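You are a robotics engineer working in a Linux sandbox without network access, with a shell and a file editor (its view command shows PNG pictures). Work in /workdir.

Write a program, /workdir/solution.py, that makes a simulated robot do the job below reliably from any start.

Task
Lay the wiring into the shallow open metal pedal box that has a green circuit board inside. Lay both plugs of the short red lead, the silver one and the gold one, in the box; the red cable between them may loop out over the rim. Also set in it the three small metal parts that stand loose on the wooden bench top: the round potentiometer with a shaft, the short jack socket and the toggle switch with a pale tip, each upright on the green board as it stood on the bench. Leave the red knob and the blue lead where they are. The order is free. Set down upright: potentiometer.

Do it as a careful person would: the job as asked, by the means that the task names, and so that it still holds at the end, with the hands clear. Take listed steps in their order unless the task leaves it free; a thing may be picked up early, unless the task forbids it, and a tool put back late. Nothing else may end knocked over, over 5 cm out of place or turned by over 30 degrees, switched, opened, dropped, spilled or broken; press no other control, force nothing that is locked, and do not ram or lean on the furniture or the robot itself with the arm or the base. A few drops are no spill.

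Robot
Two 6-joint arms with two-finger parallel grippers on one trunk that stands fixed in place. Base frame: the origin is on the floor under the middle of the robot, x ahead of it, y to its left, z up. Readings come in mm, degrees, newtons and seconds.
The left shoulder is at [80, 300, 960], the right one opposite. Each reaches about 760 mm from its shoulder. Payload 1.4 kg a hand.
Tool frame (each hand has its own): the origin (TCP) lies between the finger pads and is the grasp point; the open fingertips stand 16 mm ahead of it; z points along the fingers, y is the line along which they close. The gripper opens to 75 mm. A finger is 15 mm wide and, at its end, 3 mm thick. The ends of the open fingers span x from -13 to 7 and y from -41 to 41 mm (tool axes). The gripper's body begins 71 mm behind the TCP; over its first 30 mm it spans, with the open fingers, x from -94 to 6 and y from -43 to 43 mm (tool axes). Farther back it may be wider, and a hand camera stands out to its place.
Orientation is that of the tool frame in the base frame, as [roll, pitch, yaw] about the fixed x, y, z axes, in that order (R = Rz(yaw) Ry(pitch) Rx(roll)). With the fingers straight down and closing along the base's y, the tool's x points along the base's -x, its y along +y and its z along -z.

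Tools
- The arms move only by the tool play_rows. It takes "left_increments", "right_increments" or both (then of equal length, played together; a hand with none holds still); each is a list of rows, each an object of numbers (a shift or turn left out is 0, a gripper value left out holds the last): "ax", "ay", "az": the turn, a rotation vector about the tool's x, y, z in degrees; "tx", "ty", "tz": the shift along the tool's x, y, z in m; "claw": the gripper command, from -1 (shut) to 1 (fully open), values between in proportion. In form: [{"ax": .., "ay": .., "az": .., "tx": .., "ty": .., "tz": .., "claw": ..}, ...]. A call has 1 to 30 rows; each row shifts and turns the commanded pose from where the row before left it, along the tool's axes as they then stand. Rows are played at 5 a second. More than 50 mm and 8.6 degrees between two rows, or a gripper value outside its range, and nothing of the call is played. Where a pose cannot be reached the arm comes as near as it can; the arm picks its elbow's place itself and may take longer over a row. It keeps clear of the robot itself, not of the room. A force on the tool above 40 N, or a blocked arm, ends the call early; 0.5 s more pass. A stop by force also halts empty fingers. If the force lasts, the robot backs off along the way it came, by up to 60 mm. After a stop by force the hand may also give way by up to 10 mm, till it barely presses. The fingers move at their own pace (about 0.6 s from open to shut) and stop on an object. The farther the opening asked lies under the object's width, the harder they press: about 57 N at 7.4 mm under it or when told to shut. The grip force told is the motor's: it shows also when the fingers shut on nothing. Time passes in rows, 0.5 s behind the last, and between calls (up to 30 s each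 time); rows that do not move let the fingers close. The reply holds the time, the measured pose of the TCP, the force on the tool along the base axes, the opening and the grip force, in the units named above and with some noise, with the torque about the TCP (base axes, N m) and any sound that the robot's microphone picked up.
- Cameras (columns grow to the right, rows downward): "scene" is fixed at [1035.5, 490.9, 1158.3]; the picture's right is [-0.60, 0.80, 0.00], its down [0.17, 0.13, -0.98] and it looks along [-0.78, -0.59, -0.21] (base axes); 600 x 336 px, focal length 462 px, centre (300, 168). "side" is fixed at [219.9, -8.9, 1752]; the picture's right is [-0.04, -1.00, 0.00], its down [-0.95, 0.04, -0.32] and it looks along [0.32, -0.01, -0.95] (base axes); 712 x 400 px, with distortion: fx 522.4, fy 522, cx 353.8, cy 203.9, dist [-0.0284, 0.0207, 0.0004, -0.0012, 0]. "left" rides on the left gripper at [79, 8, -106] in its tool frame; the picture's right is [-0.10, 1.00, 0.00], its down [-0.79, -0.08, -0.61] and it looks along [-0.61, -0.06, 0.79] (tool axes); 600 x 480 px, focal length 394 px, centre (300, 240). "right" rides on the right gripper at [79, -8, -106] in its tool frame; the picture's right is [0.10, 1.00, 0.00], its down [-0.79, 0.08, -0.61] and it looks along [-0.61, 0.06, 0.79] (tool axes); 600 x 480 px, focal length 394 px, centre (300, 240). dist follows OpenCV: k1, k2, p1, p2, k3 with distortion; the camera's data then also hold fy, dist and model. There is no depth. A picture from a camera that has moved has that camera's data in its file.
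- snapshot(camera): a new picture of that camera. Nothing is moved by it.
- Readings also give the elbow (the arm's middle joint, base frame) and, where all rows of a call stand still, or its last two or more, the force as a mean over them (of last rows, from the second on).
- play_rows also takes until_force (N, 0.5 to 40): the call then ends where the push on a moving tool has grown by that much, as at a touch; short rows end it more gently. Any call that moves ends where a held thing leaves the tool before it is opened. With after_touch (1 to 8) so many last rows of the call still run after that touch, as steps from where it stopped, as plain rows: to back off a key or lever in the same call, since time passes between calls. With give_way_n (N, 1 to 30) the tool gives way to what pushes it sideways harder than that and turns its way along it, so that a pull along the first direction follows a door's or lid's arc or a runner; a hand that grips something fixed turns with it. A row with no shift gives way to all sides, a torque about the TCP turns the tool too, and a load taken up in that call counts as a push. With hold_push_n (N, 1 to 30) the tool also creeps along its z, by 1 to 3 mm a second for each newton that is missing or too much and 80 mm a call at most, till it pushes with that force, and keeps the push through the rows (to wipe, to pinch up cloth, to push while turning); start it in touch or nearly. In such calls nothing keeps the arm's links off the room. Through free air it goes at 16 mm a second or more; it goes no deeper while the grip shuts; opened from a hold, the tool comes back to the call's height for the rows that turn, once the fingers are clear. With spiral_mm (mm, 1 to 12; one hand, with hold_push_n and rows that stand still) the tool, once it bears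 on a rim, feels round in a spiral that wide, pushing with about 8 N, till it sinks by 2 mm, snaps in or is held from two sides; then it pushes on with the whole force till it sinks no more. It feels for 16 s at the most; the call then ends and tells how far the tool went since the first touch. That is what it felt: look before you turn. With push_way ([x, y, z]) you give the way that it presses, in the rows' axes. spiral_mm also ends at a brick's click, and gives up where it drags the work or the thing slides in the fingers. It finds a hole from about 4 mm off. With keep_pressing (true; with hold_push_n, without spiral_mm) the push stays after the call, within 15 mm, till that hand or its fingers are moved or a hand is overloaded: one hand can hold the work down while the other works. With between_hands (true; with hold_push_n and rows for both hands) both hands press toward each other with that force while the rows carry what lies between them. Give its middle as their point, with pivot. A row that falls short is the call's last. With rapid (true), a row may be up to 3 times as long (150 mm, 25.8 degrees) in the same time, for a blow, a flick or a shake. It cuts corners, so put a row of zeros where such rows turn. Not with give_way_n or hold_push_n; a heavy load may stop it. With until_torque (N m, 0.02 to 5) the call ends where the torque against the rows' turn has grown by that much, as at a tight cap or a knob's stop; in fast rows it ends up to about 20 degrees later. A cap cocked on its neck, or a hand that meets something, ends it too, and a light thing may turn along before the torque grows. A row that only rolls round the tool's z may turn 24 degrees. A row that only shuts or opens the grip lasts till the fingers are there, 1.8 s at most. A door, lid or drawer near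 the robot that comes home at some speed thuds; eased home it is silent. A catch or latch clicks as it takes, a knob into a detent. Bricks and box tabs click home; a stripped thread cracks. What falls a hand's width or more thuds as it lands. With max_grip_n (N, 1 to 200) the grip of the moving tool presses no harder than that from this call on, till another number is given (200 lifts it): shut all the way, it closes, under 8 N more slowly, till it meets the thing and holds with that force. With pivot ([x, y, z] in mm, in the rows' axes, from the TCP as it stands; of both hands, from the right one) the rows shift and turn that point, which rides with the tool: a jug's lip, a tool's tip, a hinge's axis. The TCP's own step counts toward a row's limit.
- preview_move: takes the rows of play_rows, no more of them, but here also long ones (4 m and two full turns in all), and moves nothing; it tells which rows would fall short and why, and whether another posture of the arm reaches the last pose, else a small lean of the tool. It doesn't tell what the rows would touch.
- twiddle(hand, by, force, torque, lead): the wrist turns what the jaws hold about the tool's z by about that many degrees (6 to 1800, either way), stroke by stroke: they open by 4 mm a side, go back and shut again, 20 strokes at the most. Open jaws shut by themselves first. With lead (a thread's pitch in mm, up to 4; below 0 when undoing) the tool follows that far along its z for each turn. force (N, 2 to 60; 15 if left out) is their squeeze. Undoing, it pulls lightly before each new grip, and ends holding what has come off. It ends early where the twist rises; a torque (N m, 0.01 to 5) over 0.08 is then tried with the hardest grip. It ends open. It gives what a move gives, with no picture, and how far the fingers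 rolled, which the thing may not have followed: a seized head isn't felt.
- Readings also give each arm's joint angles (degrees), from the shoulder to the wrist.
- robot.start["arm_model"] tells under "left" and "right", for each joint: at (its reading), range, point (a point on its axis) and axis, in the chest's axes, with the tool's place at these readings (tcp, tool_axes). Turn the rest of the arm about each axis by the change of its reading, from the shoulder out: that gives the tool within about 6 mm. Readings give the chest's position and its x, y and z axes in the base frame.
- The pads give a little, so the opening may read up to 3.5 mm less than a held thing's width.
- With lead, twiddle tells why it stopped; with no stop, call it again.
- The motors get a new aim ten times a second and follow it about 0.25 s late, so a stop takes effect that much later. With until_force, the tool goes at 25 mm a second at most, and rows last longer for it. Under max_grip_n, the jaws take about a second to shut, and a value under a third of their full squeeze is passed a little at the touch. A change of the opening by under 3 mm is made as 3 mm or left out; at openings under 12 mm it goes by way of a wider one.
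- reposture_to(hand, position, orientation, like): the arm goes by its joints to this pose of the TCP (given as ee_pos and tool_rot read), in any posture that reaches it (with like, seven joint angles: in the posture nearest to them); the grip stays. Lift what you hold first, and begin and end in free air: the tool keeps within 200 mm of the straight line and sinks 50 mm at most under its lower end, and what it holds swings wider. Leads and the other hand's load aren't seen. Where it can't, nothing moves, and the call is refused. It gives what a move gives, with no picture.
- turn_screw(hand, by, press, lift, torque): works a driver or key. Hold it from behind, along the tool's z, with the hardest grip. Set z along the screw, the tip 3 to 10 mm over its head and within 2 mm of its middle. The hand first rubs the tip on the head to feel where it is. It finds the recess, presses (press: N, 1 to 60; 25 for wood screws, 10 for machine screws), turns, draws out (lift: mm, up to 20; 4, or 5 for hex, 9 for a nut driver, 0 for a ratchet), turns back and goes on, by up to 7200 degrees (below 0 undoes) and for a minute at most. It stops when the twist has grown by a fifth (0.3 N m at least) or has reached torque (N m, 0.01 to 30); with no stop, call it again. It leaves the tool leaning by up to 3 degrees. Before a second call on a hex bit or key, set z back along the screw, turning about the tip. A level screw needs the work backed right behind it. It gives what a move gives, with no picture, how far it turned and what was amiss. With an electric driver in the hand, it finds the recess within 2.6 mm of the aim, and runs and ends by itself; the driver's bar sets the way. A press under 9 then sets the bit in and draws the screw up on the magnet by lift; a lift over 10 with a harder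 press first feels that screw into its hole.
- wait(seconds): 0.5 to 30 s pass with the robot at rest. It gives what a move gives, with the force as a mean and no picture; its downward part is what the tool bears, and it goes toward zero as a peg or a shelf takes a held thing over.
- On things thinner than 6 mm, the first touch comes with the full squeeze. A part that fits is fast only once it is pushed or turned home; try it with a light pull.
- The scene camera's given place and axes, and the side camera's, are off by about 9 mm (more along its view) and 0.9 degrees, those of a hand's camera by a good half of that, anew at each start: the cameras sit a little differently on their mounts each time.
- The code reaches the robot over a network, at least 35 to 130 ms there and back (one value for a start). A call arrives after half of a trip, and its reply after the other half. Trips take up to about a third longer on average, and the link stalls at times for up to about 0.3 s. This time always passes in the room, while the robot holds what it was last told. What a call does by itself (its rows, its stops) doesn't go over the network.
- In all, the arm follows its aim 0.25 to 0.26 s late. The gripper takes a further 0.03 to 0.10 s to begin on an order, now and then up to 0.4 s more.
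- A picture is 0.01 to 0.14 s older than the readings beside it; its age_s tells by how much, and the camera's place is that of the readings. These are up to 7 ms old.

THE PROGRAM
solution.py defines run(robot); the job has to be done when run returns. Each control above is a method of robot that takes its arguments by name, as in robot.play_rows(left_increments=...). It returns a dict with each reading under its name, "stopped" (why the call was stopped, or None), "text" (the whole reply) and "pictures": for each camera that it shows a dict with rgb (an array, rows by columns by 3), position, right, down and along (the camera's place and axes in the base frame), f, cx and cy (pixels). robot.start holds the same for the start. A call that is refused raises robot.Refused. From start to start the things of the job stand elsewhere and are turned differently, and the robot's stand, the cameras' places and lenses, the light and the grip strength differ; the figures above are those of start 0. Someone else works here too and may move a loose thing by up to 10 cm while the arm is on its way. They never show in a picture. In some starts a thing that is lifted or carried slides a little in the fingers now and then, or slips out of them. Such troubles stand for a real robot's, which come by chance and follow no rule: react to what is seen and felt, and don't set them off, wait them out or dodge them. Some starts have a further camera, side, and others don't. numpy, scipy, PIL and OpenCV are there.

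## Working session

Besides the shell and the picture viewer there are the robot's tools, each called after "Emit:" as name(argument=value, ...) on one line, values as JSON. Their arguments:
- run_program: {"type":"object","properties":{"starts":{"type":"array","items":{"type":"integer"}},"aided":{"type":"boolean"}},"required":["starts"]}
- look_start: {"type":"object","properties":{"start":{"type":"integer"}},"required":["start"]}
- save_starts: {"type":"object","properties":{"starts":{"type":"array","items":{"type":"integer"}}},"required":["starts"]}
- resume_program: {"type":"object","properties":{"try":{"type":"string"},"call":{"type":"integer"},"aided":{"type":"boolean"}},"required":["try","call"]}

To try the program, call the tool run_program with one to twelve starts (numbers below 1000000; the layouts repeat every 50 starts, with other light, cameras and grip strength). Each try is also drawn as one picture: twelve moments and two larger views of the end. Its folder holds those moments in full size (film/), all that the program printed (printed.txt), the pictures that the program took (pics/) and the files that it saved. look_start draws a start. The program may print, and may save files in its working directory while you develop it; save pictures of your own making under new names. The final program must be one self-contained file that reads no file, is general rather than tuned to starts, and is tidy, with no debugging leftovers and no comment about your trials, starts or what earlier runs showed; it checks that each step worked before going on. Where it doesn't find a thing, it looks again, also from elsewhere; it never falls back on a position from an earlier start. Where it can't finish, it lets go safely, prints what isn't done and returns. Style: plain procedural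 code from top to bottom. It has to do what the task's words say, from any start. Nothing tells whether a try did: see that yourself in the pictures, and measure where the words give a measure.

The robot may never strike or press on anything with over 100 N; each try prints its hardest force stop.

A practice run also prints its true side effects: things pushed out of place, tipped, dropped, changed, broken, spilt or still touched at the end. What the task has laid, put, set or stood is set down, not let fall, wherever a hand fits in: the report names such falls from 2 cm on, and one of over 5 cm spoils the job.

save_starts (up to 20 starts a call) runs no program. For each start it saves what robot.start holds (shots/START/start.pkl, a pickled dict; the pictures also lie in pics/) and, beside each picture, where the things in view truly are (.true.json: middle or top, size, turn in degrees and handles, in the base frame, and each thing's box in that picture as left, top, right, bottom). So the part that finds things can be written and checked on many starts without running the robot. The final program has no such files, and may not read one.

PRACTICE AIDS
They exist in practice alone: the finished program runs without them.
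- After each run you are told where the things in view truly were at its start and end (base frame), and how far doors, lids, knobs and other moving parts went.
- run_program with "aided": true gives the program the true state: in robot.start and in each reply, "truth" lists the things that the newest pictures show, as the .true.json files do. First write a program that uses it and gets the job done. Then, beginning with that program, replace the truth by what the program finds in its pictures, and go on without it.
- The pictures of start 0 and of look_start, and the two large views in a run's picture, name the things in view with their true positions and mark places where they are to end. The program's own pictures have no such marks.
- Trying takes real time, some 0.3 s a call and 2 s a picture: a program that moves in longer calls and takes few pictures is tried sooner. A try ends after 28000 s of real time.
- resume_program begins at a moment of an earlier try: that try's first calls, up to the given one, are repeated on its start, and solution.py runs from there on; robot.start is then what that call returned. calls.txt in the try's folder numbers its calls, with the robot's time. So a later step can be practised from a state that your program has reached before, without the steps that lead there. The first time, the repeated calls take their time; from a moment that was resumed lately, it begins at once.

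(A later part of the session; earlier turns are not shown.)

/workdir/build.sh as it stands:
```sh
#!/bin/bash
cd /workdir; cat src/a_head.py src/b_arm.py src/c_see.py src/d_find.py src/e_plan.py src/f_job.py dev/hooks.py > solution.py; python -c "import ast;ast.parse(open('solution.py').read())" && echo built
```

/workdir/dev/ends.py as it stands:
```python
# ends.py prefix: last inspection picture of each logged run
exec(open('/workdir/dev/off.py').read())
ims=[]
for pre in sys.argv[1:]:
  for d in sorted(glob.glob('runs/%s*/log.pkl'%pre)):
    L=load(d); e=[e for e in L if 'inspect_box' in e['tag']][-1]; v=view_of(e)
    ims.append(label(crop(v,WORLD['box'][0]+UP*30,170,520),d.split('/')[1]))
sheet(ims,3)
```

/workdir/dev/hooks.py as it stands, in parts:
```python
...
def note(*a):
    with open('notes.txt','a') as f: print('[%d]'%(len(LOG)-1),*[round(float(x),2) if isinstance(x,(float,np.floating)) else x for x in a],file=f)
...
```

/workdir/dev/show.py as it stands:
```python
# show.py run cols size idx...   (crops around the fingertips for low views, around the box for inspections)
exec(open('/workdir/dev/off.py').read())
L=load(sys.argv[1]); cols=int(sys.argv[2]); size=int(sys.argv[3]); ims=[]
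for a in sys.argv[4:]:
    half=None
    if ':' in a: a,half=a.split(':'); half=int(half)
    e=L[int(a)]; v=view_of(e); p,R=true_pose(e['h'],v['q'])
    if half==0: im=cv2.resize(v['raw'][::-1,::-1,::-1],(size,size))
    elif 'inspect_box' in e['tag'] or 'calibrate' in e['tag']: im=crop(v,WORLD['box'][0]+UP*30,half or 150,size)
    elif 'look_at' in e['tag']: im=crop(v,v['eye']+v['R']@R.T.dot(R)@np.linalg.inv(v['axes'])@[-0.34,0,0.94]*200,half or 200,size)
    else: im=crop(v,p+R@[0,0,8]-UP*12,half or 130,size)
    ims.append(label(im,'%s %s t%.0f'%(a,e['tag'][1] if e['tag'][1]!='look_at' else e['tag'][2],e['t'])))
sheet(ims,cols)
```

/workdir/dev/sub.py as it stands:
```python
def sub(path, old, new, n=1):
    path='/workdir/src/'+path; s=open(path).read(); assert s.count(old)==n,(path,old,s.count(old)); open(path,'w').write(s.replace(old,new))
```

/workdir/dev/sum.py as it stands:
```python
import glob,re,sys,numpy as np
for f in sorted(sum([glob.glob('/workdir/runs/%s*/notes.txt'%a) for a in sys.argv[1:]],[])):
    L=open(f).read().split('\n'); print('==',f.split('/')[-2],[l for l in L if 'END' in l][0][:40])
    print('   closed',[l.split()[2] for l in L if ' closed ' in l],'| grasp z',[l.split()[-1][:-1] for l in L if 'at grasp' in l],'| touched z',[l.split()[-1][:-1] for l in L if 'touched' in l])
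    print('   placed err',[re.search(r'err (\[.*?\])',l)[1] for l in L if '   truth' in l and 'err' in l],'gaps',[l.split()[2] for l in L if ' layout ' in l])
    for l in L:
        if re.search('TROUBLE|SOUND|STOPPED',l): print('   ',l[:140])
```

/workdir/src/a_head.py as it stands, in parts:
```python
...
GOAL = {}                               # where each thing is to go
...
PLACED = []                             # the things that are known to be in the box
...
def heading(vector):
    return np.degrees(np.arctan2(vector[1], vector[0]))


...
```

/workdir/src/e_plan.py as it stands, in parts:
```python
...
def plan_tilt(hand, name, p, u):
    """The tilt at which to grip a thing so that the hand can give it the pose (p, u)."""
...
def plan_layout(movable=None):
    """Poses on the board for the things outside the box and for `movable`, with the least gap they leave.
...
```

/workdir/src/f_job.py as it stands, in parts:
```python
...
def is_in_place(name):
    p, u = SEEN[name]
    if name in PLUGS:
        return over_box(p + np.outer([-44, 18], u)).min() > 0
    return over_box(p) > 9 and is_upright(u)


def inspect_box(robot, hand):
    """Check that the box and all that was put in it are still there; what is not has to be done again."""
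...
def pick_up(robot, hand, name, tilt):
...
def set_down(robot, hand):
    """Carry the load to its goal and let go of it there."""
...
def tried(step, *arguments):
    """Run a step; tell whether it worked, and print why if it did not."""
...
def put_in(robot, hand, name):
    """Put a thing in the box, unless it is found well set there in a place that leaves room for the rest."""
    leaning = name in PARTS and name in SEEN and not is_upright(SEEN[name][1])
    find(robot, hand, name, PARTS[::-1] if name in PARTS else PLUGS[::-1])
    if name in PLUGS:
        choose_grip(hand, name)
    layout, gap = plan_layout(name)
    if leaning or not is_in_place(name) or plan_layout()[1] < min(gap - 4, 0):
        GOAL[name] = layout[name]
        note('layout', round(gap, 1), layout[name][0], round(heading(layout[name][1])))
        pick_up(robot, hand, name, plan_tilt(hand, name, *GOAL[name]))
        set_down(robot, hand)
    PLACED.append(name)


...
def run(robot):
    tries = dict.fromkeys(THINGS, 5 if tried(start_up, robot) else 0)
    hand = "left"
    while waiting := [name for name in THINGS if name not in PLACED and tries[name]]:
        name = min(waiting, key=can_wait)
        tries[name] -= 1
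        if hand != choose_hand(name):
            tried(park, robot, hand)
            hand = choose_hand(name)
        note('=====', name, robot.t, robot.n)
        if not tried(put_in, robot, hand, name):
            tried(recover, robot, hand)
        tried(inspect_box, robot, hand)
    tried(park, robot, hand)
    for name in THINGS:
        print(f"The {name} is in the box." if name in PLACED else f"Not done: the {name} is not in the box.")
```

View /workdir/m.png

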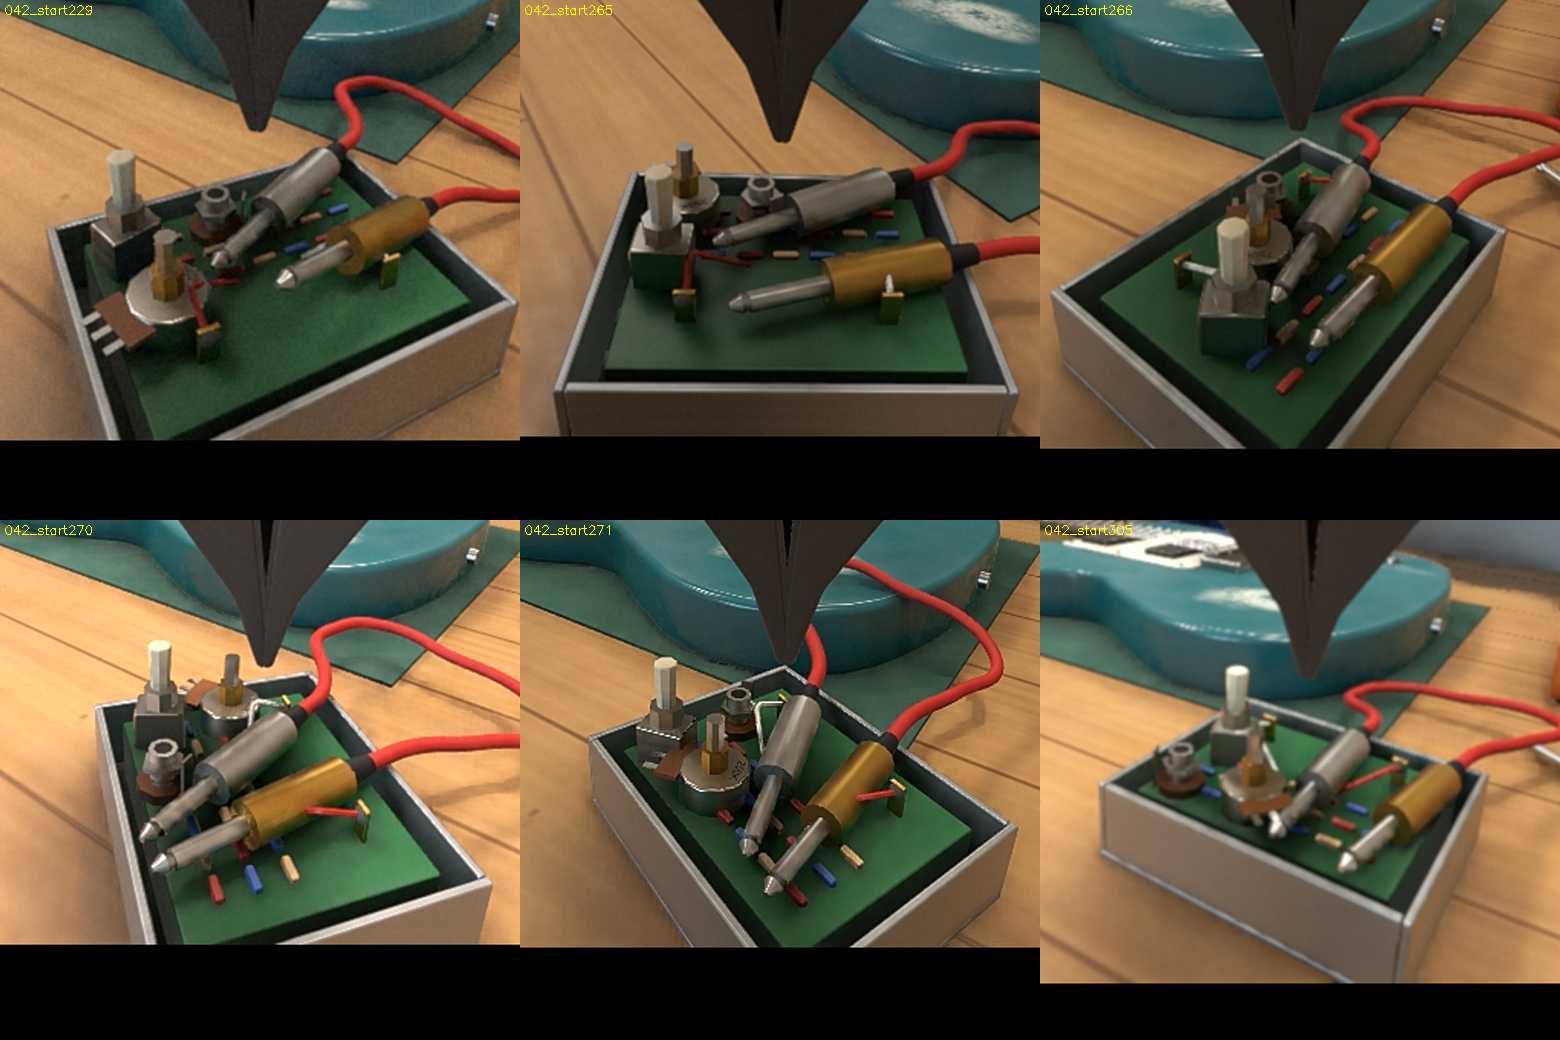

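```bash
cd /workdir && sed -n '/\[42\] ===== gold/,$p' runs/042_start266/notes.txt | cut -c1-150 | sed -n '13,90p'; python dev/show.py 042_start266 4 400 49 50 51 52 54 55 56 57
```

```text
[47] box 29 True [ 1.1  1.4 -0.6] [ 0.2 -0.2  0.1]
[47] release gold plug tilt 37 az 10 miss 5
[47] touched [-1.5  0.1  0.1]
[48] load gold plug 1 [-0.7 -0.   0.2] [ 1.  -0.1  0. ] 0 0.32 13.3 | err [ 0.8  0.9 -0.7] tilt 89 yaw 102.0
[48]    truth | err [ 3.9 -0.2 -1. ] tilt 89 yaw 102.0
[48] opened 0.2
[49] box 33 True [1.  0.5 0.4] [-0.2 -0.2  0.2]
[49] inspect jack 0 [ 1.   1.1 -0.1] 0.3 | err [ 0.6  0.2 -0.7] tilt 0 yaw 120.0
[49] inspect potentiometer 0 [-1.7 -0.8  1. ] 0.41 | err [ 0.9 -0.2 -0.5] tilt 0 yaw 127.0
[49] inspect toggle 0 [-1.   0.2 -0.1] 0.55 | err [-0.3  0.7 -0.7] tilt 0 yaw -61.0
[49] inspect silver plug 0 [-3.4  5.2  0.2] 0.56 | err [ 0.1  0.5 -0.9] tilt 90 yaw 96.0
[49] inspect gold plug 0 [-0.7  1.9 -2.7] 0.66 | err [ 2.3  1.  -1.6] tilt 90 yaw 81.0
[50] box 22 True [ 1.4 -1.   0. ] [-0.2 -0.3 -0.2]
[50] inspect jack 25 [ 1.5  1.4 -0.3] 0.32 | err [ 1.   0.5 -0.8] tilt 0 yaw 120.0
[51] box 45 True [ 0.2 -0.3  0.1] [-0.3 -0.6 -0.1]
[51] inspect jack -25 [ 2.   1.  -0.4] 0.34 | err [ 1.6  0.2 -1. ] tilt 0 yaw 120.0
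[52] box 43 True [-0.7 -2.6  0.8] [-0.3  0.1 -0.1]
[52] inspect jack 0 [ 1.3  1.2 -0.1] 0.31 | err [ 0.8  0.3 -0.6] tilt 0 yaw 120.0
[52] ===== jack 341.6 208
[53] box 34 True [-0.2  1.3 -1.4] [0.1 0.  0.1]
[53] locate jack 0 [596.1 -48.8 887.3] [0. 0. 1.] 0.6 | err [-1.1  0.5 -0.7] tilt 0 yaw 120.0
[54] box 33 True [ 0.4 -1.  -0.6] [-0.2 -0.2 -0. ]
[54] inspect potentiometer 0 [-0.9 -0.3 -0.3] 0.57 | err [ 0.  -0.6 -0.9] tilt 0 yaw 127.0
[54] inspect toggle 0 [-0.8  0.4  0.1] 0.61 | err [-1.2  1.  -0.6] tilt 0 yaw -61.0
[54] inspect silver plug 0 [ 1.5 -2.   0.5] 0.34 | err [ 1.7 -1.5  0.4] tilt 90 yaw 96.0
[54] inspect gold plug 0 [-3.1  0.2  1.6] 0.34 | err [-0.7  1.3  0.1] tilt 90 yaw 81.0
[54] inspect jack 0 [ 1.8 -1.3 -0.9] 0.64 | err [ 0.7 -0.8 -1.6] tilt 0 yaw 120.0
[55] box 30 True [1.2 1.4 0.7] [-0.6 -2.5  0. ]
[55] inspect silver plug 25 [-0.5 -0.1 -0.1] 0.26 | err [-0.4  0.5 -1. ] tilt 90 yaw 96.0
[55] inspect gold plug 25 [-4.2 -0.2  1.5] 0.5 | err [-1.8  1.1  0.2] tilt 90 yaw 81.0
[56] box 27 True [0.6 0.7 0.3] [-0.9 -0.  -0.4]
[56] inspect silver plug -25 [-0.8 -1.8  0.4] 0.36 | err [-0.1 -3.7 -1.7] tilt 90 yaw 96.0
[57] box 42 True [-3.  1.  1.] [ 0.2  0.1 -0.2]
[57] inspect silver plug 0 [ 2.1 -1.9 -0.7] 0.31 | err [ 2.2 -1.3 -1.7] tilt 90 yaw 96.0
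[57] ===== silver plug 371.4 224
[58] box 28 True [ 1.3  2.5 -0.6] [ 0.1 -0.2  0.2]
[58] locate silver plug 0 [605.9 -68.9 895.1] [ 1.   0.1 -0. ] 0.59 | err [-1.5  1.3 -0.8] tilt 90 yaw 96.0
[58] grip silver plug {2: 37.9, -7: 37.3, -14: 47.2, 11: 44.9, -36: 54.6}
[59] box 38 True [-1.8  0.6  0.1] [-0.2 -0.1  0.4]
[59] inspect potentiometer 0 [0.2 0.4 0.6] 0.44 | err [ 0.3 -0.2 -0.3] tilt 0 yaw 127.0
[59] inspect toggle 0 [ 1.1 -0.4 -0.3] 0.59 | err [-0.1  0.6 -0.9] tilt 0 yaw -61.0
[59] inspect gold plug 0 [ 4.7  0.  -1.6] 0.63 | err [ 2.8  0.8 -2. ] tilt 90 yaw 81.0
[59] inspect jack 0 [-0.2  1.1  0.8] 0.37 | err [ 0.5  0.3 -0.7] tilt 0 yaw 120.0
[59] inspect silver plug 0 [ 1.7 -0.8 -0.3] 0.62 | err [ 0.1  0.4 -1. ] tilt 90 yaw 96.0
[60] box 22 True [ 1.8  0.2 -0.6] [-0.1 -0.4 -0.4]
[60] inspect jack 25 [-0.3  0.8  1. ] 0.35 | err [ 0.4 -0.  -0.6] tilt 0 yaw 120.0
[61] box 43 True [-0.1 -0.2  0. ] [-0.2 -0.6 -0.1]
[61] inspect jack -25 [0.2 1.  1. ] 0.36 | err [ 0.9  0.2 -0.6] tilt 0 yaw 120.0
[62] box 44 True [-0.7 -2.9  0.4] [ 0.  -0.1 -0.2]
[62] inspect jack 0 [0.3 1.1 1. ] 0.33 | err [ 1.   0.3 -0.6] tilt 0 yaw 120.0
[62] ===== jack 400.6 240
[63] box 31 True [ 0.   1.  -1.5] [ 0.3 -0.1  0.4]
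[63] locate jack 0 [596.4 -48.8 887.4] [0. 0. 1.] 0.6 | err [-1.1  0.6 -0.6] tilt 0 yaw 120.0
[64] box 30 True [-0.2  0.3  0.6] [ 0.7  0.2 -0.2]
[64] inspect potentiometer 0 [ 1.3 -1.4 -0.7] 0.57 | err [ 1.6 -1.5 -1. ] tilt 0 yaw 127.0
[64] inspect toggle 0 [ 0.1 -0.7  0.6] 0.63 | err [ 0.1 -0.1 -0.2] tilt 0 yaw -61.0
[64] inspect gold plug 0 [-2.5  1.6  1.8] 0.37 | err [ 0.6  3.6 -0.1] tilt 90 yaw 81.0
[64] inspect silver plug 0 [ 3.1 -3.4  0.4] 0.34 | err [ 3.3 -3.1  0.2] tilt 90 yaw 96.0
[64] inspect jack 0 [ 2.2 -1.7  0.2] 0.62 | err [ 1.  -1.1 -0.5] tilt 0 yaw 120.0
[65] box 30 True [ 1.2  0.8 -0.2] [-0.3 -1.3  0.2]
[65] inspect gold plug 25 [-4.8 -0.1  1.8] 0.49 | err [-2.   1.   0.6] tilt 90 yaw 81.0
[65] inspect silver plug 25 [-0.3 -0.1  0.1] 0.29 | err [-0.2  0.5 -1.1] tilt 90 yaw 96.0
[66] box 29 True [0.6 0.7 0.2] [-0.8  0.2 -0.6]
[66] inspect silver plug -25 [-0.7 -1.2  0.5] 0.37 | err [-0.2 -2.6 -1.3] tilt 90 yaw 96.0
[67] box 40 True [-0.4 -1.3  0. ] [ 0.1 -0.1 -0.3]
[67] inspect silver plug 0 [ 0.4 -0.6 -0.1] 0.3 | err [ 0.5  0.  -1.4] tilt 90 yaw 96.0
[67] ===== silver plug 430.2 256
[68] box 33 True [-0.7  2.9  0. ] [-0.2 -0.1  0. ]
[68] locate silver plug 0 [606.7 -69.  894.7] [ 1.   0.1 -0. ] 0.6 | err [ 0.6  0.6 -1.3] tilt 90 yaw 96.0
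[68] grip silver plug {2: 40.7, -7: 38.9, -14: 48.0, 11: 42.8, -36: 55.9}
[69] box 36 True [-0.5  0.1  0.2] [-0.1 -0.3  0.2]
[69] inspect potentiometer 0 [-0.9  1.7  0.4] 0.43 | err [ 0.7  0.1 -0.7] tilt 0 yaw 127.0
[69] inspect toggle 0 [-0.   0.7 -0.6] 0.56 | err [ 0.   0.7 -0.9] tilt 0 yaw -61.0
[69] inspect gold plug 0 [ 2.7 -0.4 -0.4] 0.64 | err [ 0.6  0.2 -0.2] tilt 90 yaw 81.0
[69] inspect jack 0 [-0.5  1.3 -0.1] 0.38 | err [ 0.5  0.3 -0.6] tilt 0 yaw 120.0
[69] inspect silver plug 0 [-0.7 -0.2  0.3] 0.59 | err [-0.1  0.4 -0.8] tilt 90 yaw 96.0
[69] END 445.8 263 cpu 33.54 ['potentiometer', 'toggle', 'gold plug', 'jack', 'silver plug']
```

View /workdir/m.png

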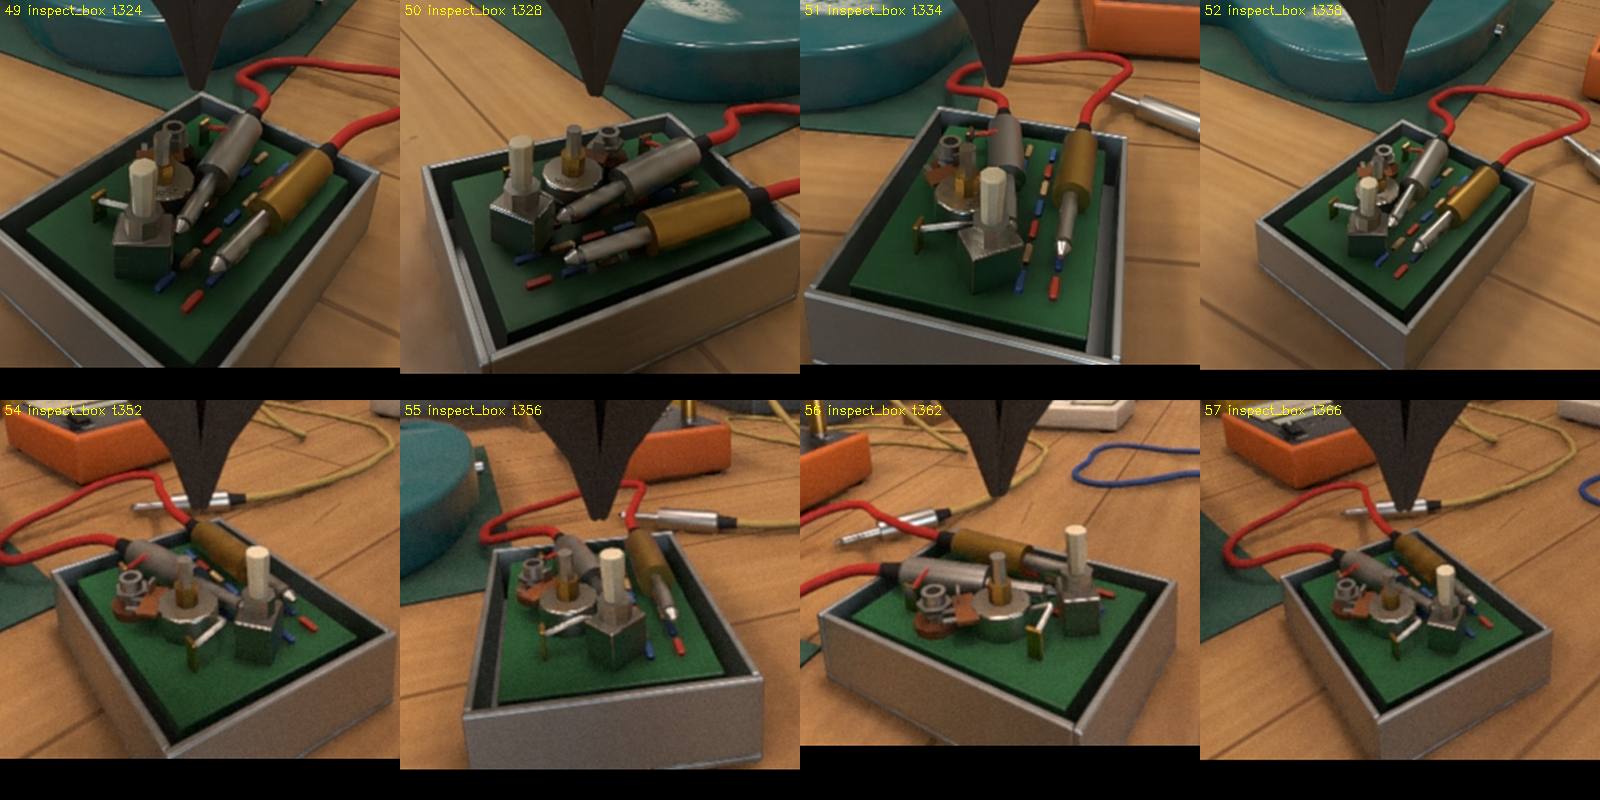

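```bash
cd /workdir && python - <<'P'
exec(open('dev/sub.py').read())
sub('f_job.py','''    if leaning or not is_in_place(name) or plan_layout()[1] < min(gap - 4, 0):
        GOAL[name] = layout[name]
        note('layout', round(gap, 1), layout[name][0], round(heading(layout[name][1])))
        pick_up(robot, hand, name, plan_tilt(hand, name, *GOAL[name]))
        set_down(robot, hand)
    PLACED.append(name)
''','''    if is_in_place(name) and not leaning and plan_layout()[1] >= min(gap - 4, 0):
        PLACED.append(name)
        return
    GOAL[name] = layout[name]
    note('layout', round(gap, 1), layout[name][0], round(heading(layout[name][1])))
    pick_up(robot, hand, name, plan_tilt(hand, name, *GOAL[name]))
    set_down(robot, hand)
    PLACED.append(name)
    inspect_box(robot, hand)
''')
sub('f_job.py','''            tried(recover, robot, hand)
        tried(inspect_box, robot, hand)
''','''            tried(recover, robot, hand)
            tried(inspect_box, robot, hand)
''')
P
./build.sh; sed -n '/^def put_in/,$p' src/f_job.py
```

```text
built
def put_in(robot, hand, name):
    """Put a thing in the box, unless it is found well set there in a place that leaves room for the rest."""
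    leaning = name in PARTS and name in SEEN and not is_upright(SEEN[name][1])
    find(robot, hand, name, PARTS[::-1] if name in PARTS else PLUGS[::-1])
    if name in PLUGS:
        choose_grip(hand, name)
    layout, gap = plan_layout(name)
    if is_in_place(name) and not leaning and plan_layout()[1] >= min(gap - 4, 0):
        PLACED.append(name)
        return
    GOAL[name] = layout[name]
    note('layout', round(gap, 1), layout[name][0], round(heading(layout[name][1])))
    pick_up(robot, hand, name, plan_tilt(hand, name, *GOAL[name]))
    set_down(robot, hand)
    PLACED.append(name)
    inspect_box(robot, hand)


def can_wait(name):
    """A plug that already lies over the box is put right last, since the cable shifts it as the other one moves."""
    return name in PLUGS and name in SEEN and over_box(SEEN[name][0]) > 8


def choose_hand(name):
    """The left hand takes the parts and the right one the plugs, unless a thing lies too far from it."""
    hand = "left" if name in PARTS else "right"
    if name not in SEEN:
        return hand
    return min(SIDE, key=lambda other: max(norm((SEEN[name][0] - ARM[other]["base"])[:2]), 655) - (other == hand))


def run(robot):
    tries = dict.fromkeys(THINGS, 5 if tried(start_up, robot) else 0)
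    hand = "left"
    while waiting := [name for name in THINGS if name not in PLACED and tries[name]]:
        name = min(waiting, key=can_wait)
        tries[name] -= 1
        if hand != choose_hand(name):
            tried(park, robot, hand)
            hand = choose_hand(name)
        note('=====', name, robot.t, robot.n)
        if not tried(put_in, robot, hand, name):
            tried(recover, robot, hand)
            tried(inspect_box, robot, hand)
    tried(park, robot, hand)
    for name in THINGS:
        print(f"The {name} is in the box." if name in PLACED else f"Not done: the {name} is not in the box.")
```

Emit:
run_program(starts=[250,252,253,258,263,264], aided=true)

```text
start 250: the program ran to its end; ended at 319 s after 203 calls; force stops 0; side effects: none; picture: runs/043_start250/film.png
truly, at the start (base frame, mm): red lead silver plug middle [513.0, -185.0, 867.0], turned -90.0 degrees; open pedal chassis middle [583.0, -31.0, 880.0], turned -3.0 degrees; red lead gold plug middle [513.0, -245.0, 867.0], turned 90.0 degrees; potentiometer middle [492.0, 122.0, 875.0], turned 36.0 degrees; spare jack middle [530.0, 184.0, 868.0], turned 136.0 degrees; spare toggle middle [610.0, 49.0, 880.0], turned -130.0 degrees; blue lead silver plug middle [513.0, -325.0, 867.0], turned -90.0 degrees; spare knob middle [520.0, 230.0, 867.0], turned 90.0 degrees; blue lead gold plug middle [513.0, -385.0, 867.0], turned 90.0 degrees; blue lead middle [625.0, -349.0, 864.0]; red lead middle [625.0, -209.0, 864.0]; rechargeable battery middle [550.0, -505.0, 889.0], turned -90.0 degrees; rechargeable battery middle [550.0, -535.0, 889.0], turned -90.0 degrees; battery holder middle [550.0, -550.0, 871.0], turned -90.0 degrees; rechargeable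 battery middle [550.0, -565.0, 889.0], turned -90.0 degrees; rechargeable battery middle [550.0, -595.0, 889.0], turned -90.0 degrees
truly, at the end (base frame, mm): red lead silver plug middle [570.0, -34.0, 896.0], turned 134.0 degrees; open pedal chassis middle [583.0, -31.0, 880.0], turned -3.0 degrees; red lead gold plug middle [566.0, -60.0, 896.0], turned -154.0 degrees; potentiometer middle [602.0, -8.0, 903.0], turned 32.0 degrees; spare jack middle [574.0, -6.0, 896.0], turned 117.0 degrees; spare toggle middle [547.0, -5.0, 908.0], turned -144.0 degrees; blue lead gold plug middle [513.0, -385.0, 867.0], turned 90.0 degrees; blue lead silver plug middle [513.0, -325.0, 867.0], turned -90.0 degrees; spare knob middle [520.0, 230.0, 867.0], turned 90.0 degrees; rechargeable battery middle [550.0, -505.0, 889.0], turned -90.0 degrees; rechargeable battery middle [550.0, -535.0, 889.0], turned -90.0 degrees; battery holder middle [550.0, -550.0, 871.0], turned -90.0 degrees; rechargeable battery middle [550.0, -565.0, 889.0], turned -90.0 degrees; blue lead middle [625.0, -349.0, 864.0]; rechargeable battery middle [550.0, -595.0, 889.0], turned -90.0 degrees; guitar pickup middle [540.0, -720.0, 869.0], turned -100.0 degrees
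truly, parts that move: tuner power switch turns from -12 (shut) to 12 (open) degrees: -12 at the start, -12 to -12 on the way, -12 at the end
The jack is in the box.
The potentiometer is in the box.
The toggle is in the box.
The silver plug is in the box.
The gold plug is in the box.

start 252: the program ran to its end; ended at 327 s after 212 calls; force stops 0; side effects: none; picture: runs/043_start252/film.png
truly, at the start (base frame, mm): red lead silver plug middle [463.0, -185.0, 867.0], turned -90.0 degrees; open pedal chassis middle [568.0, -79.0, 880.0], turned -97.0 degrees; red lead gold plug middle [463.0, -245.0, 867.0], turned 90.0 degrees; potentiometer middle [516.0, 15.0, 875.0], turned -63.0 degrees; spare jack middle [491.0, 122.0, 868.0], turned 50.0 degrees; spare toggle middle [463.0, 159.0, 880.0], turned 131.0 degrees; blue lead silver plug middle [463.0, -325.0, 867.0], turned -90.0 degrees; spare knob middle [470.0, 230.0, 867.0], turned 90.0 degrees; blue lead gold plug middle [463.0, -385.0, 867.0], turned 90.0 degrees; blue lead middle [575.0, -349.0, 864.0]; red lead middle [575.0, -209.0, 864.0]; rechargeable battery middle [500.0, -505.0, 889.0], turned -90.0 degrees; rechargeable battery middle [500.0, -535.0, 889.0], turned -90.0 degrees; battery holder middle [500.0, -550.0, 871.0], turned -90.0 degrees; rechargeable battery middle [500.0, -565.0, 889.0], turned -90.0 degrees; guitar lead silver plug middle [681.0, -157.0, 867.0], turned 151.0 degrees
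truly, at the end (base frame, mm): red lead silver plug middle [565.0, -81.0, 896.0], turned 103.0 degrees; open pedal chassis middle [568.0, -79.0, 880.0], turned -97.0 degrees; red lead gold plug middle [562.0, -118.0, 895.0], turned 90.0 degrees; potentiometer middle [568.0, -58.0, 903.0], turned -89.0 degrees; spare jack middle [543.0, -71.0, 896.0], turned 64.0 degrees; spare toggle middle [597.0, -51.0, 908.0], turned 113.0 degrees; blue lead gold plug middle [463.0, -385.0, 867.0], turned 90.0 degrees; blue lead silver plug middle [463.0, -325.0, 867.0], turned -90.0 degrees; spare knob middle [470.0, 230.0, 867.0], turned 90.0 degrees; rechargeable battery middle [500.0, -505.0, 889.0], turned -90.0 degrees; rechargeable battery middle [500.0, -535.0, 889.0], turned -90.0 degrees; battery holder middle [500.0, -550.0, 871.0], turned -90.0 degrees; rechargeable battery middle [500.0, -565.0, 889.0], turned -90.0 degrees; blue lead middle [575.0, -349.0, 864.0]; rechargeable battery middle [500.0, -595.0, 889.0], turned -90.0 degrees; battery tester middle [680.0, -500.0, 901.0], turned -90.0 degrees
truly, parts that move: tuner power switch turns from -12 (shut) to 12 (open) degrees: -12 at the start, -12 to -12 on the way, -12 at the end; battery tester contact arm turns from 0 (shut) to 110 (open) degrees: -0 at the start, -0 to -0 on the way, -0 at the end
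The jack is in the box.
The potentiometer is in the box.
The toggle is in the box.
The silver plug is in the box.
The gold plug is in the box.

start 253: the program ran to its end; ended at 311 s after 196 calls; force stops 0; side effects: none; picture: runs/043_start253/film.png
truly, at the start (base frame, mm): red lead silver plug middle [463.0, -185.0, 867.0], turned -90.0 degrees; open pedal chassis middle [502.0, -30.0, 880.0], turned 23.0 degrees; red lead gold plug middle [463.0, -245.0, 867.0], turned 90.0 degrees; potentiometer middle [509.0, 116.0, 875.0], turned -64.0 degrees; spare jack middle [519.0, 240.0, 868.0], turned -134.0 degrees; spare toggle middle [567.0, 221.0, 880.0], turned 153.0 degrees; blue lead silver plug middle [463.0, -325.0, 867.0], turned -90.0 degrees; spare knob middle [470.0, 230.0, 867.0], turned 90.0 degrees; blue lead gold plug middle [463.0, -385.0, 867.0], turned 90.0 degrees; blue lead middle [575.0, -349.0, 864.0]; red lead middle [575.0, -209.0, 864.0]; rechargeable battery middle [500.0, -505.0, 889.0], turned -90.0 degrees; rechargeable battery middle [500.0, -535.0, 889.0], turned -90.0 degrees; battery holder middle [500.0, -550.0, 871.0], turned -90.0 degrees; rechargeable battery middle [500.0, -565.0, 889.0], turned -90.0 degrees; guitar lead silver plug middle [681.0, -157.0, 867.0], turned 151.0 degrees
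truly, at the end (base frame, mm): red lead silver plug middle [510.0, -21.0, 896.0], turned 98.0 degrees; open pedal chassis middle [502.0, -30.0, 880.0], turned 23.0 degrees; red lead gold plug middle [507.0, -46.0, 896.0], turned 71.0 degrees; potentiometer middle [525.0, 9.0, 903.0], turned -71.0 degrees; spare jack middle [492.0, -7.0, 896.0], turned -162.0 degrees; spare toggle middle [457.0, -21.0, 908.0], turned 120.0 degrees; blue lead gold plug middle [463.0, -385.0, 867.0], turned 90.0 degrees; blue lead silver plug middle [463.0, -325.0, 867.0], turned -90.0 degrees; rechargeable battery middle [500.0, -505.0, 889.0], turned -90.0 degrees; spare knob middle [470.0, 230.0, 867.0], turned 90.0 degrees; rechargeable battery middle [500.0, -535.0, 889.0], turned -90.0 degrees; battery holder middle [500.0, -550.0, 871.0], turned -90.0 degrees; rechargeable battery middle [500.0, -565.0, 889.0], turned -90.0 degrees; blue lead middle [575.0, -349.0, 864.0]; rechargeable battery middle [500.0, -595.0, 889.0], turned -90.0 degrees; battery tester middle [680.0, -500.0, 901.0], turned -90.0 degrees
truly, parts that move: tuner power switch turns from -12 (shut) to 12 (open) degrees: -12 at the start, -12 to -12 on the way, -12 at the end
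The jack is in the box.
The potentiometer is in the box.
The toggle is in the box.
The silver plug is in the box.
The gold plug is in the box.

start 258: the program ran to its end; ended at 341 s after 220 calls; force stops 0; side effects: none; picture: runs/043_start258/film.png
truly, at the start (base frame, mm): red lead silver plug middle [513.0, -135.0, 867.0], turned -90.0 degrees; open pedal chassis middle [584.0, 21.0, 880.0], turned -51.0 degrees; red lead gold plug middle [513.0, -195.0, 867.0], turned 90.0 degrees; potentiometer middle [480.0, 108.0, 875.0], turned -150.0 degrees; spare jack middle [649.0, 328.0, 868.0], turned -114.0 degrees; spare toggle middle [665.0, 149.0, 880.0], turned 157.0 degrees; spare knob middle [520.0, 280.0, 867.0], turned 90.0 degrees; blue lead silver plug middle [513.0, -275.0, 867.0], turned -90.0 degrees; blue lead gold plug middle [513.0, -335.0, 867.0], turned 90.0 degrees; rechargeable battery middle [550.0, -455.0, 889.0], turned -90.0 degrees; blue lead middle [625.0, -299.0, 864.0]; battery holder middle [550.0, -500.0, 871.0], turned -90.0 degrees; red lead middle [625.0, -159.0, 864.0]; guitar lead silver plug middle [731.0, -107.0, 867.0], turned 151.0 degrees; top blue cabinet drawer middle [648.0, -300.0, 537.0], slid to 0.0 (shut 0.0, open 315.0)
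truly, at the end (base frame, mm): red lead silver plug middle [578.0, 23.0, 895.0], turned 115.0 degrees; open pedal chassis middle [584.0, 21.0, 880.0], turned -51.0 degrees; red lead gold plug middle [591.0, -1.0, 896.0], turned 98.0 degrees; potentiometer middle [560.0, 48.0, 903.0], turned -172.0 degrees; spare jack middle [599.0, 48.0, 896.0], turned -139.0 degrees; spare toggle middle [583.0, 65.0, 908.0], turned 139.0 degrees; spare knob middle [520.0, 280.0, 867.0], turned 90.0 degrees; blue lead gold plug middle [513.0, -335.0, 867.0], turned 90.0 degrees; blue lead silver plug middle [513.0, -275.0, 867.0], turned -90.0 degrees; rechargeable battery middle [550.0, -455.0, 889.0], turned -90.0 degrees; rechargeable battery middle [550.0, -485.0, 889.0], turned -90.0 degrees; rechargeable battery middle [550.0, -515.0, 889.0], turned -90.0 degrees; battery holder middle [550.0, -500.0, 871.0], turned -90.0 degrees; rechargeable battery middle [550.0, -545.0, 889.0], turned -90.0 degrees; blue lead middle [625.0, -299.0, 864.0]; guitar pickup middle [540.0, -670.0, 869.0], turned -100.0 degrees
truly, parts that move: top blue cabinet drawer slides from 0 (shut) to 315 (open) mm: 0 at the start, 0 to 0 on the way, 0 at the end; tuner power switch turns from -12 (shut) to 12 (open) degrees: -12 at the start, -12 to -12 on the way, -12 at the end; guitar sixth string slides from 0 (shut) to 3 (open) mm: -0 at the start, -0 to -0 on the way, -0 at the end; guitar fifth string slides from 0 (shut) to 3 (open) mm: -0 at the start, -0 to -0 on the way, -0 at the end; guitar fourth string slides from 0 (shut) to 3 (open) mm: -0 at the start, -0 to -0 on the way, -0 at the end; guitar volume knob turns from 0 (shut) to 300 (open) degrees: 300 at the start, 300 to 300 on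 the way, 300 at the end; guitar tone knob turns from 0 (shut) to 300 (open) degrees: 300 at the start, 300 to 300 on the way, 300 at the end; battery tester contact arm turns from 0 (shut) to 110 (open) degrees: -0 at the start, -0 to -0 on the way, -0 at the end
The jack is in the box.
The potentiometer is in the box.
The toggle is in the box.
The silver plug is in the box.
The gold plug is in the box.

start 263: the program ran to its end; ended at 398 s after 248 calls; force stops 0; side effects: none; picture: runs/043_start263/film.png
truly, at the start (base frame, mm): red lead silver plug middle [463.0, -185.0, 867.0], turned -90.0 degrees; open pedal chassis middle [496.0, -51.0, 880.0], turned -169.0 degrees; red lead gold plug middle [463.0, -245.0, 867.0], turned 90.0 degrees; potentiometer middle [497.0, 139.0, 875.0], turned -153.0 degrees; spare jack middle [440.0, 185.0, 868.0], turned -21.0 degrees; spare toggle middle [632.0, 134.0, 880.0], turned 43.0 degrees; blue lead silver plug middle [463.0, -325.0, 867.0], turned -90.0 degrees; spare knob middle [470.0, 230.0, 867.0], turned 90.0 degrees; blue lead gold plug middle [463.0, -385.0, 867.0], turned 90.0 degrees; blue lead middle [575.0, -349.0, 864.0]; red lead middle [575.0, -209.0, 864.0]; rechargeable battery middle [500.0, -505.0, 889.0], turned -90.0 degrees; rechargeable battery middle [500.0, -535.0, 889.0], turned -90.0 degrees; battery holder middle [500.0, -550.0, 871.0], turned -90.0 degrees; rechargeable battery middle [500.0, -565.0, 889.0], turned -90.0 degrees; rechargeable battery middle [500.0, -595.0, 889.0], turned -90.0 degrees
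truly, at the end (base frame, mm): red lead silver plug middle [504.0, -43.0, 895.0], turned 110.0 degrees; open pedal chassis middle [496.0, -51.0, 880.0], turned -169.0 degrees; red lead gold plug middle [497.0, -71.0, 896.0], turned 92.0 degrees; potentiometer middle [504.0, -22.0, 903.0], turned -160.0 degrees; spare jack middle [480.0, -40.0, 896.0], turned -43.0 degrees; spare toggle middle [462.0, -53.0, 908.0], turned 18.0 degrees; blue lead gold plug middle [463.0, -385.0, 867.0], turned 90.0 degrees; blue lead silver plug middle [463.0, -325.0, 867.0], turned -90.0 degrees; spare knob middle [470.0, 230.0, 867.0], turned 90.0 degrees; rechargeable battery middle [500.0, -505.0, 889.0], turned -90.0 degrees; rechargeable battery middle [500.0, -535.0, 889.0], turned -90.0 degrees; battery holder middle [500.0, -550.0, 871.0], turned -90.0 degrees; rechargeable battery middle [500.0, -565.0, 889.0], turned -90.0 degrees; blue lead middle [575.0, -349.0, 864.0]; rechargeable battery middle [500.0, -595.0, 889.0], turned -90.0 degrees; battery tester middle [680.0, -500.0, 901.0], turned -90.0 degrees
truly, parts that move: tuner power switch turns from -12 (shut) to 12 (open) degrees: -12 at the start, -12 to -12 on the way, -12 at the end; guitar volume knob turns from 0 (shut) to 300 (open) degrees: 300 at the start, 300 to 300 on the way, 300 at the end; guitar tone knob turns from 0 (shut) to 300 (open) degrees: 300 at the start, 300 to 300 on the way, 300 at the end
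The jack is in the box.
The potentiometer is in the box.
The toggle is in the box.
The silver plug is in the box.
The gold plug is in the box.

start 264: the program ran to its end; ended at 310 s after 188 calls; force stops 0; side effects: none; picture: runs/043_start264/film.png
truly, at the start (base frame, mm): red lead silver plug middle [463.0, -185.0, 867.0], turned -90.0 degrees; open pedal chassis middle [457.0, 3.0, 880.0], turned -31.0 degrees; red lead gold plug middle [463.0, -245.0, 867.0], turned 90.0 degrees; potentiometer middle [584.0, 55.0, 875.0], turned -91.0 degrees; spare jack middle [581.0, 251.0, 868.0], turned 67.0 degrees; spare toggle middle [485.0, 110.0, 880.0], turned 60.0 degrees; blue lead silver plug middle [463.0, -325.0, 867.0], turned -90.0 degrees; spare knob middle [470.0, 230.0, 867.0], turned 90.0 degrees; blue lead gold plug middle [463.0, -385.0, 867.0], turned 90.0 degrees; blue lead middle [575.0, -349.0, 864.0]; red lead middle [575.0, -209.0, 864.0]; rechargeable battery middle [500.0, -505.0, 889.0], turned -90.0 degrees; rechargeable battery middle [500.0, -535.0, 889.0], turned -90.0 degrees; battery holder middle [500.0, -550.0, 871.0], turned -90.0 degrees; rechargeable battery middle [500.0, -565.0, 889.0], turned -90.0 degrees; guitar lead silver plug middle [681.0, -157.0, 867.0], turned 151.0 degrees
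truly, at the end (base frame, mm): red lead silver plug middle [473.0, 10.0, 898.0], turned 95.0 degrees; open pedal chassis middle [457.0, 3.0, 880.0], turned -31.0 degrees; red lead gold plug middle [475.0, -11.0, 897.0], turned 89.0 degrees; potentiometer middle [425.0, 17.0, 903.0], turned -105.0 degrees; spare jack middle [460.0, 29.0, 896.0], turned 39.0 degrees; spare toggle middle [440.0, 42.0, 908.0], turned 49.0 degrees; blue lead gold plug middle [463.0, -385.0, 867.0], turned 90.0 degrees; blue lead silver plug middle [463.0, -325.0, 867.0], turned -90.0 degrees; rechargeable battery middle [500.0, -505.0, 889.0], turned -90.0 degrees; spare knob middle [470.0, 230.0, 867.0], turned 90.0 degrees; rechargeable battery middle [500.0, -535.0, 889.0], turned -90.0 degrees; battery holder middle [500.0, -550.0, 871.0], turned -90.0 degrees; rechargeable battery middle [500.0, -565.0, 889.0], turned -90.0 degrees; blue lead middle [575.0, -349.0, 864.0]; rechargeable battery middle [500.0, -595.0, 889.0], turned -90.0 degrees; battery tester middle [680.0, -500.0, 901.0], turned -90.0 degrees
truly, parts that move: tuner power switch turns from -12 (shut) to 12 (open) degrees: -12 at the start, -12 to -12 on the way, -12 at the end
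The jack is in the box.
The potentiometer is in the box.
The toggle is in the box.
The silver plug is in the box.
The gold plug is in the box.
```

```bash
cd /workdir && python dev/sum.py 043 && python dev/t51.py 042 043 | grep -v "^    04" && python dev/ends.py 043; grep "=====" runs/043_start263/notes.txt
```

```text
== 043_start250 [47] END 319.0 203 cpu 22.03 ['jack', 'p
   closed ['7.9', '4.3', '6.3', '14.0', '13.3'] | grasp z ['', '-0.6', '', '0.4', '', '0.7'] | touched z ['-0.5', '1.2', '0.9', '2.1', '1.1']
   placed err ['[ 2.1  1.2 -0.5]', '[ 1.8 -0.1 -1.5]', '[ 1.   0.  -2.5]', '[-0.2 -1.  -2. ]', '[ 2.6 -1.6  0. ]'] gaps ['5.0', '2.3', '2.3', '2.3', '2.3']
== 043_start252 [51] END 326.8 212 cpu 22.81 ['jack', 'p
   closed ['8.1', '4.8', '6.7', '13.7', '13.3'] | grasp z ['0.3', '0.4', '-1.2', '-0.5', '2.1'] | touched z ['0.3', '0.3', '', '1.4', '0.9']
   placed err ['[ 0.7  1.3 -0.5]', '[ 1.   0.1 -0.5]', '[-0.1  4.2 -0.5]', '[-2. -2. -1.]', '[ 2.1  0.1 -1. ]'] gaps ['7.2', '7.3', '7.0', '5.8', '-2.5']
== 043_start253 [46] END 311.2 196 cpu 22.0 ['jack', 'po
   closed ['7.8', '4.8', '6.7', '13.7', '13.7'] | grasp z ['0.8', '-0.4', '-0.1', '', '1.1'] | touched z ['0.6', '0.8', '-0.5', '0.5', '1.3']
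   placed err ['[ 0.9  2.1 -0.5]', '[ 1.5  2.  -1.5]', '[ 2.9 -0.7 -0.5]', '[-1.2  0.   0. ]', '[-2.6 -5.6 -2. ]'] gaps ['4.6', '4.8', '3.9', '4.1', '1.7']
== 043_start258 [51] END 341.5 220 cpu 22.87 ['jack', 'p
   closed ['7.8', '4.8', '6.5', '14.1', '13.5'] | grasp z ['0.3', '0.6', '0.2', '-1.1', '3.7'] | touched z ['0.1', '-0.1', '0.8', '1.1', '0.1']
   placed err ['[-3.1  0.8 -0.5]', '[ 0.  -1.1 -1.5]', '[-1.7  1.8 -1.5]', '[-1.8 -1.3  0. ]', '[0.7 1.  0. ]'] gaps ['5.4', '5.4', '5.3', '4.8', '4.0']
== 043_start263 [59] END 398.3 248 cpu 25.62 ['jack', 't
   closed ['7.6', '5.0', '6.4', '5.0', '14.0', '13.7'] | grasp z ['', '-0.4', '0.6', '0.9', '', '0.5'] | touched z ['0.2', '0.7', '1.6', '0.6', '4.2', '-0.1']
   placed err ['[-1.   0.8 -0.5]', '[ 0.1  0.3 -0.5]', '[-1.7 -3.2 -1.5]', '[-3.6  0.3 -0.5]', '[-2.5 -3.5 -3. ]', '[ 0.6 -0.9  0. ]'] gaps ['4.8', '4.9', '4.9', '3.5', '1.5', '-3.4']
== 043_start264 [46] END 310.4 188 cpu 22.34 ['jack', 'p
   closed ['7.8', '4.4', '6.8', '13.6', '13.3'] | grasp z ['-0.9', '-0.3', '-0.6', '-0.9', '-0.2'] | touched z ['1.4', '1.3', '0.7', '0.5', '2.1']
   placed err ['[ 0.4  2.  -2.5]', '[-0.   2.4 -1.5]', '[-0.9  1.8 -1.5]', '[ 0.8 -0.7  0. ]', '[-0.7 -1.3 -3. ]'] gaps ['5.0', '4.9', '3.9', '3.7', '3.1']
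jack 12 after: median [ 0.6 -1.2  0.5] sd [1.3 0.9 0. ] | held: median [ 0.9 -1.2  0.5] sd [1.4 0.9 0.8]
    tilts []
potentiometer 13 after: median [ 0.1 -0.3  0.5] sd [1.5 1.4 0. ] | held: median [ 0.9 -0.3  0.5] sd [1.5 1.5 0.5]
    tilts []
toggle 12 after: median [ 0.7 -0.9  0.5] sd [1.8 1.8 0. ] | held: median [-0.1 -0.9  1. ] sd [1.7 1.5 0.7]
    tilts []
silver plug 12 after: median [0.1 1.7 0. ] sd [2.8 3.3 1.2] | held: median [0.9 0.8 0. ] sd [1.8 1.  1. ]
gold plug 12 after: median [1.6 0.6 0. ] sd [5.  3.  1.6] | held: median [-0.4  0.6  1. ] sd [2.1 1.5 1. ]
[9] ===== jack 61.6 35
[19] ===== potentiometer 125.2 76
[25] ===== toggle 170.0 103
[35] ===== potentiometer 236.4 147
[42] ===== silver plug 289.4 180
[51] ===== gold plug 345.0 216
```

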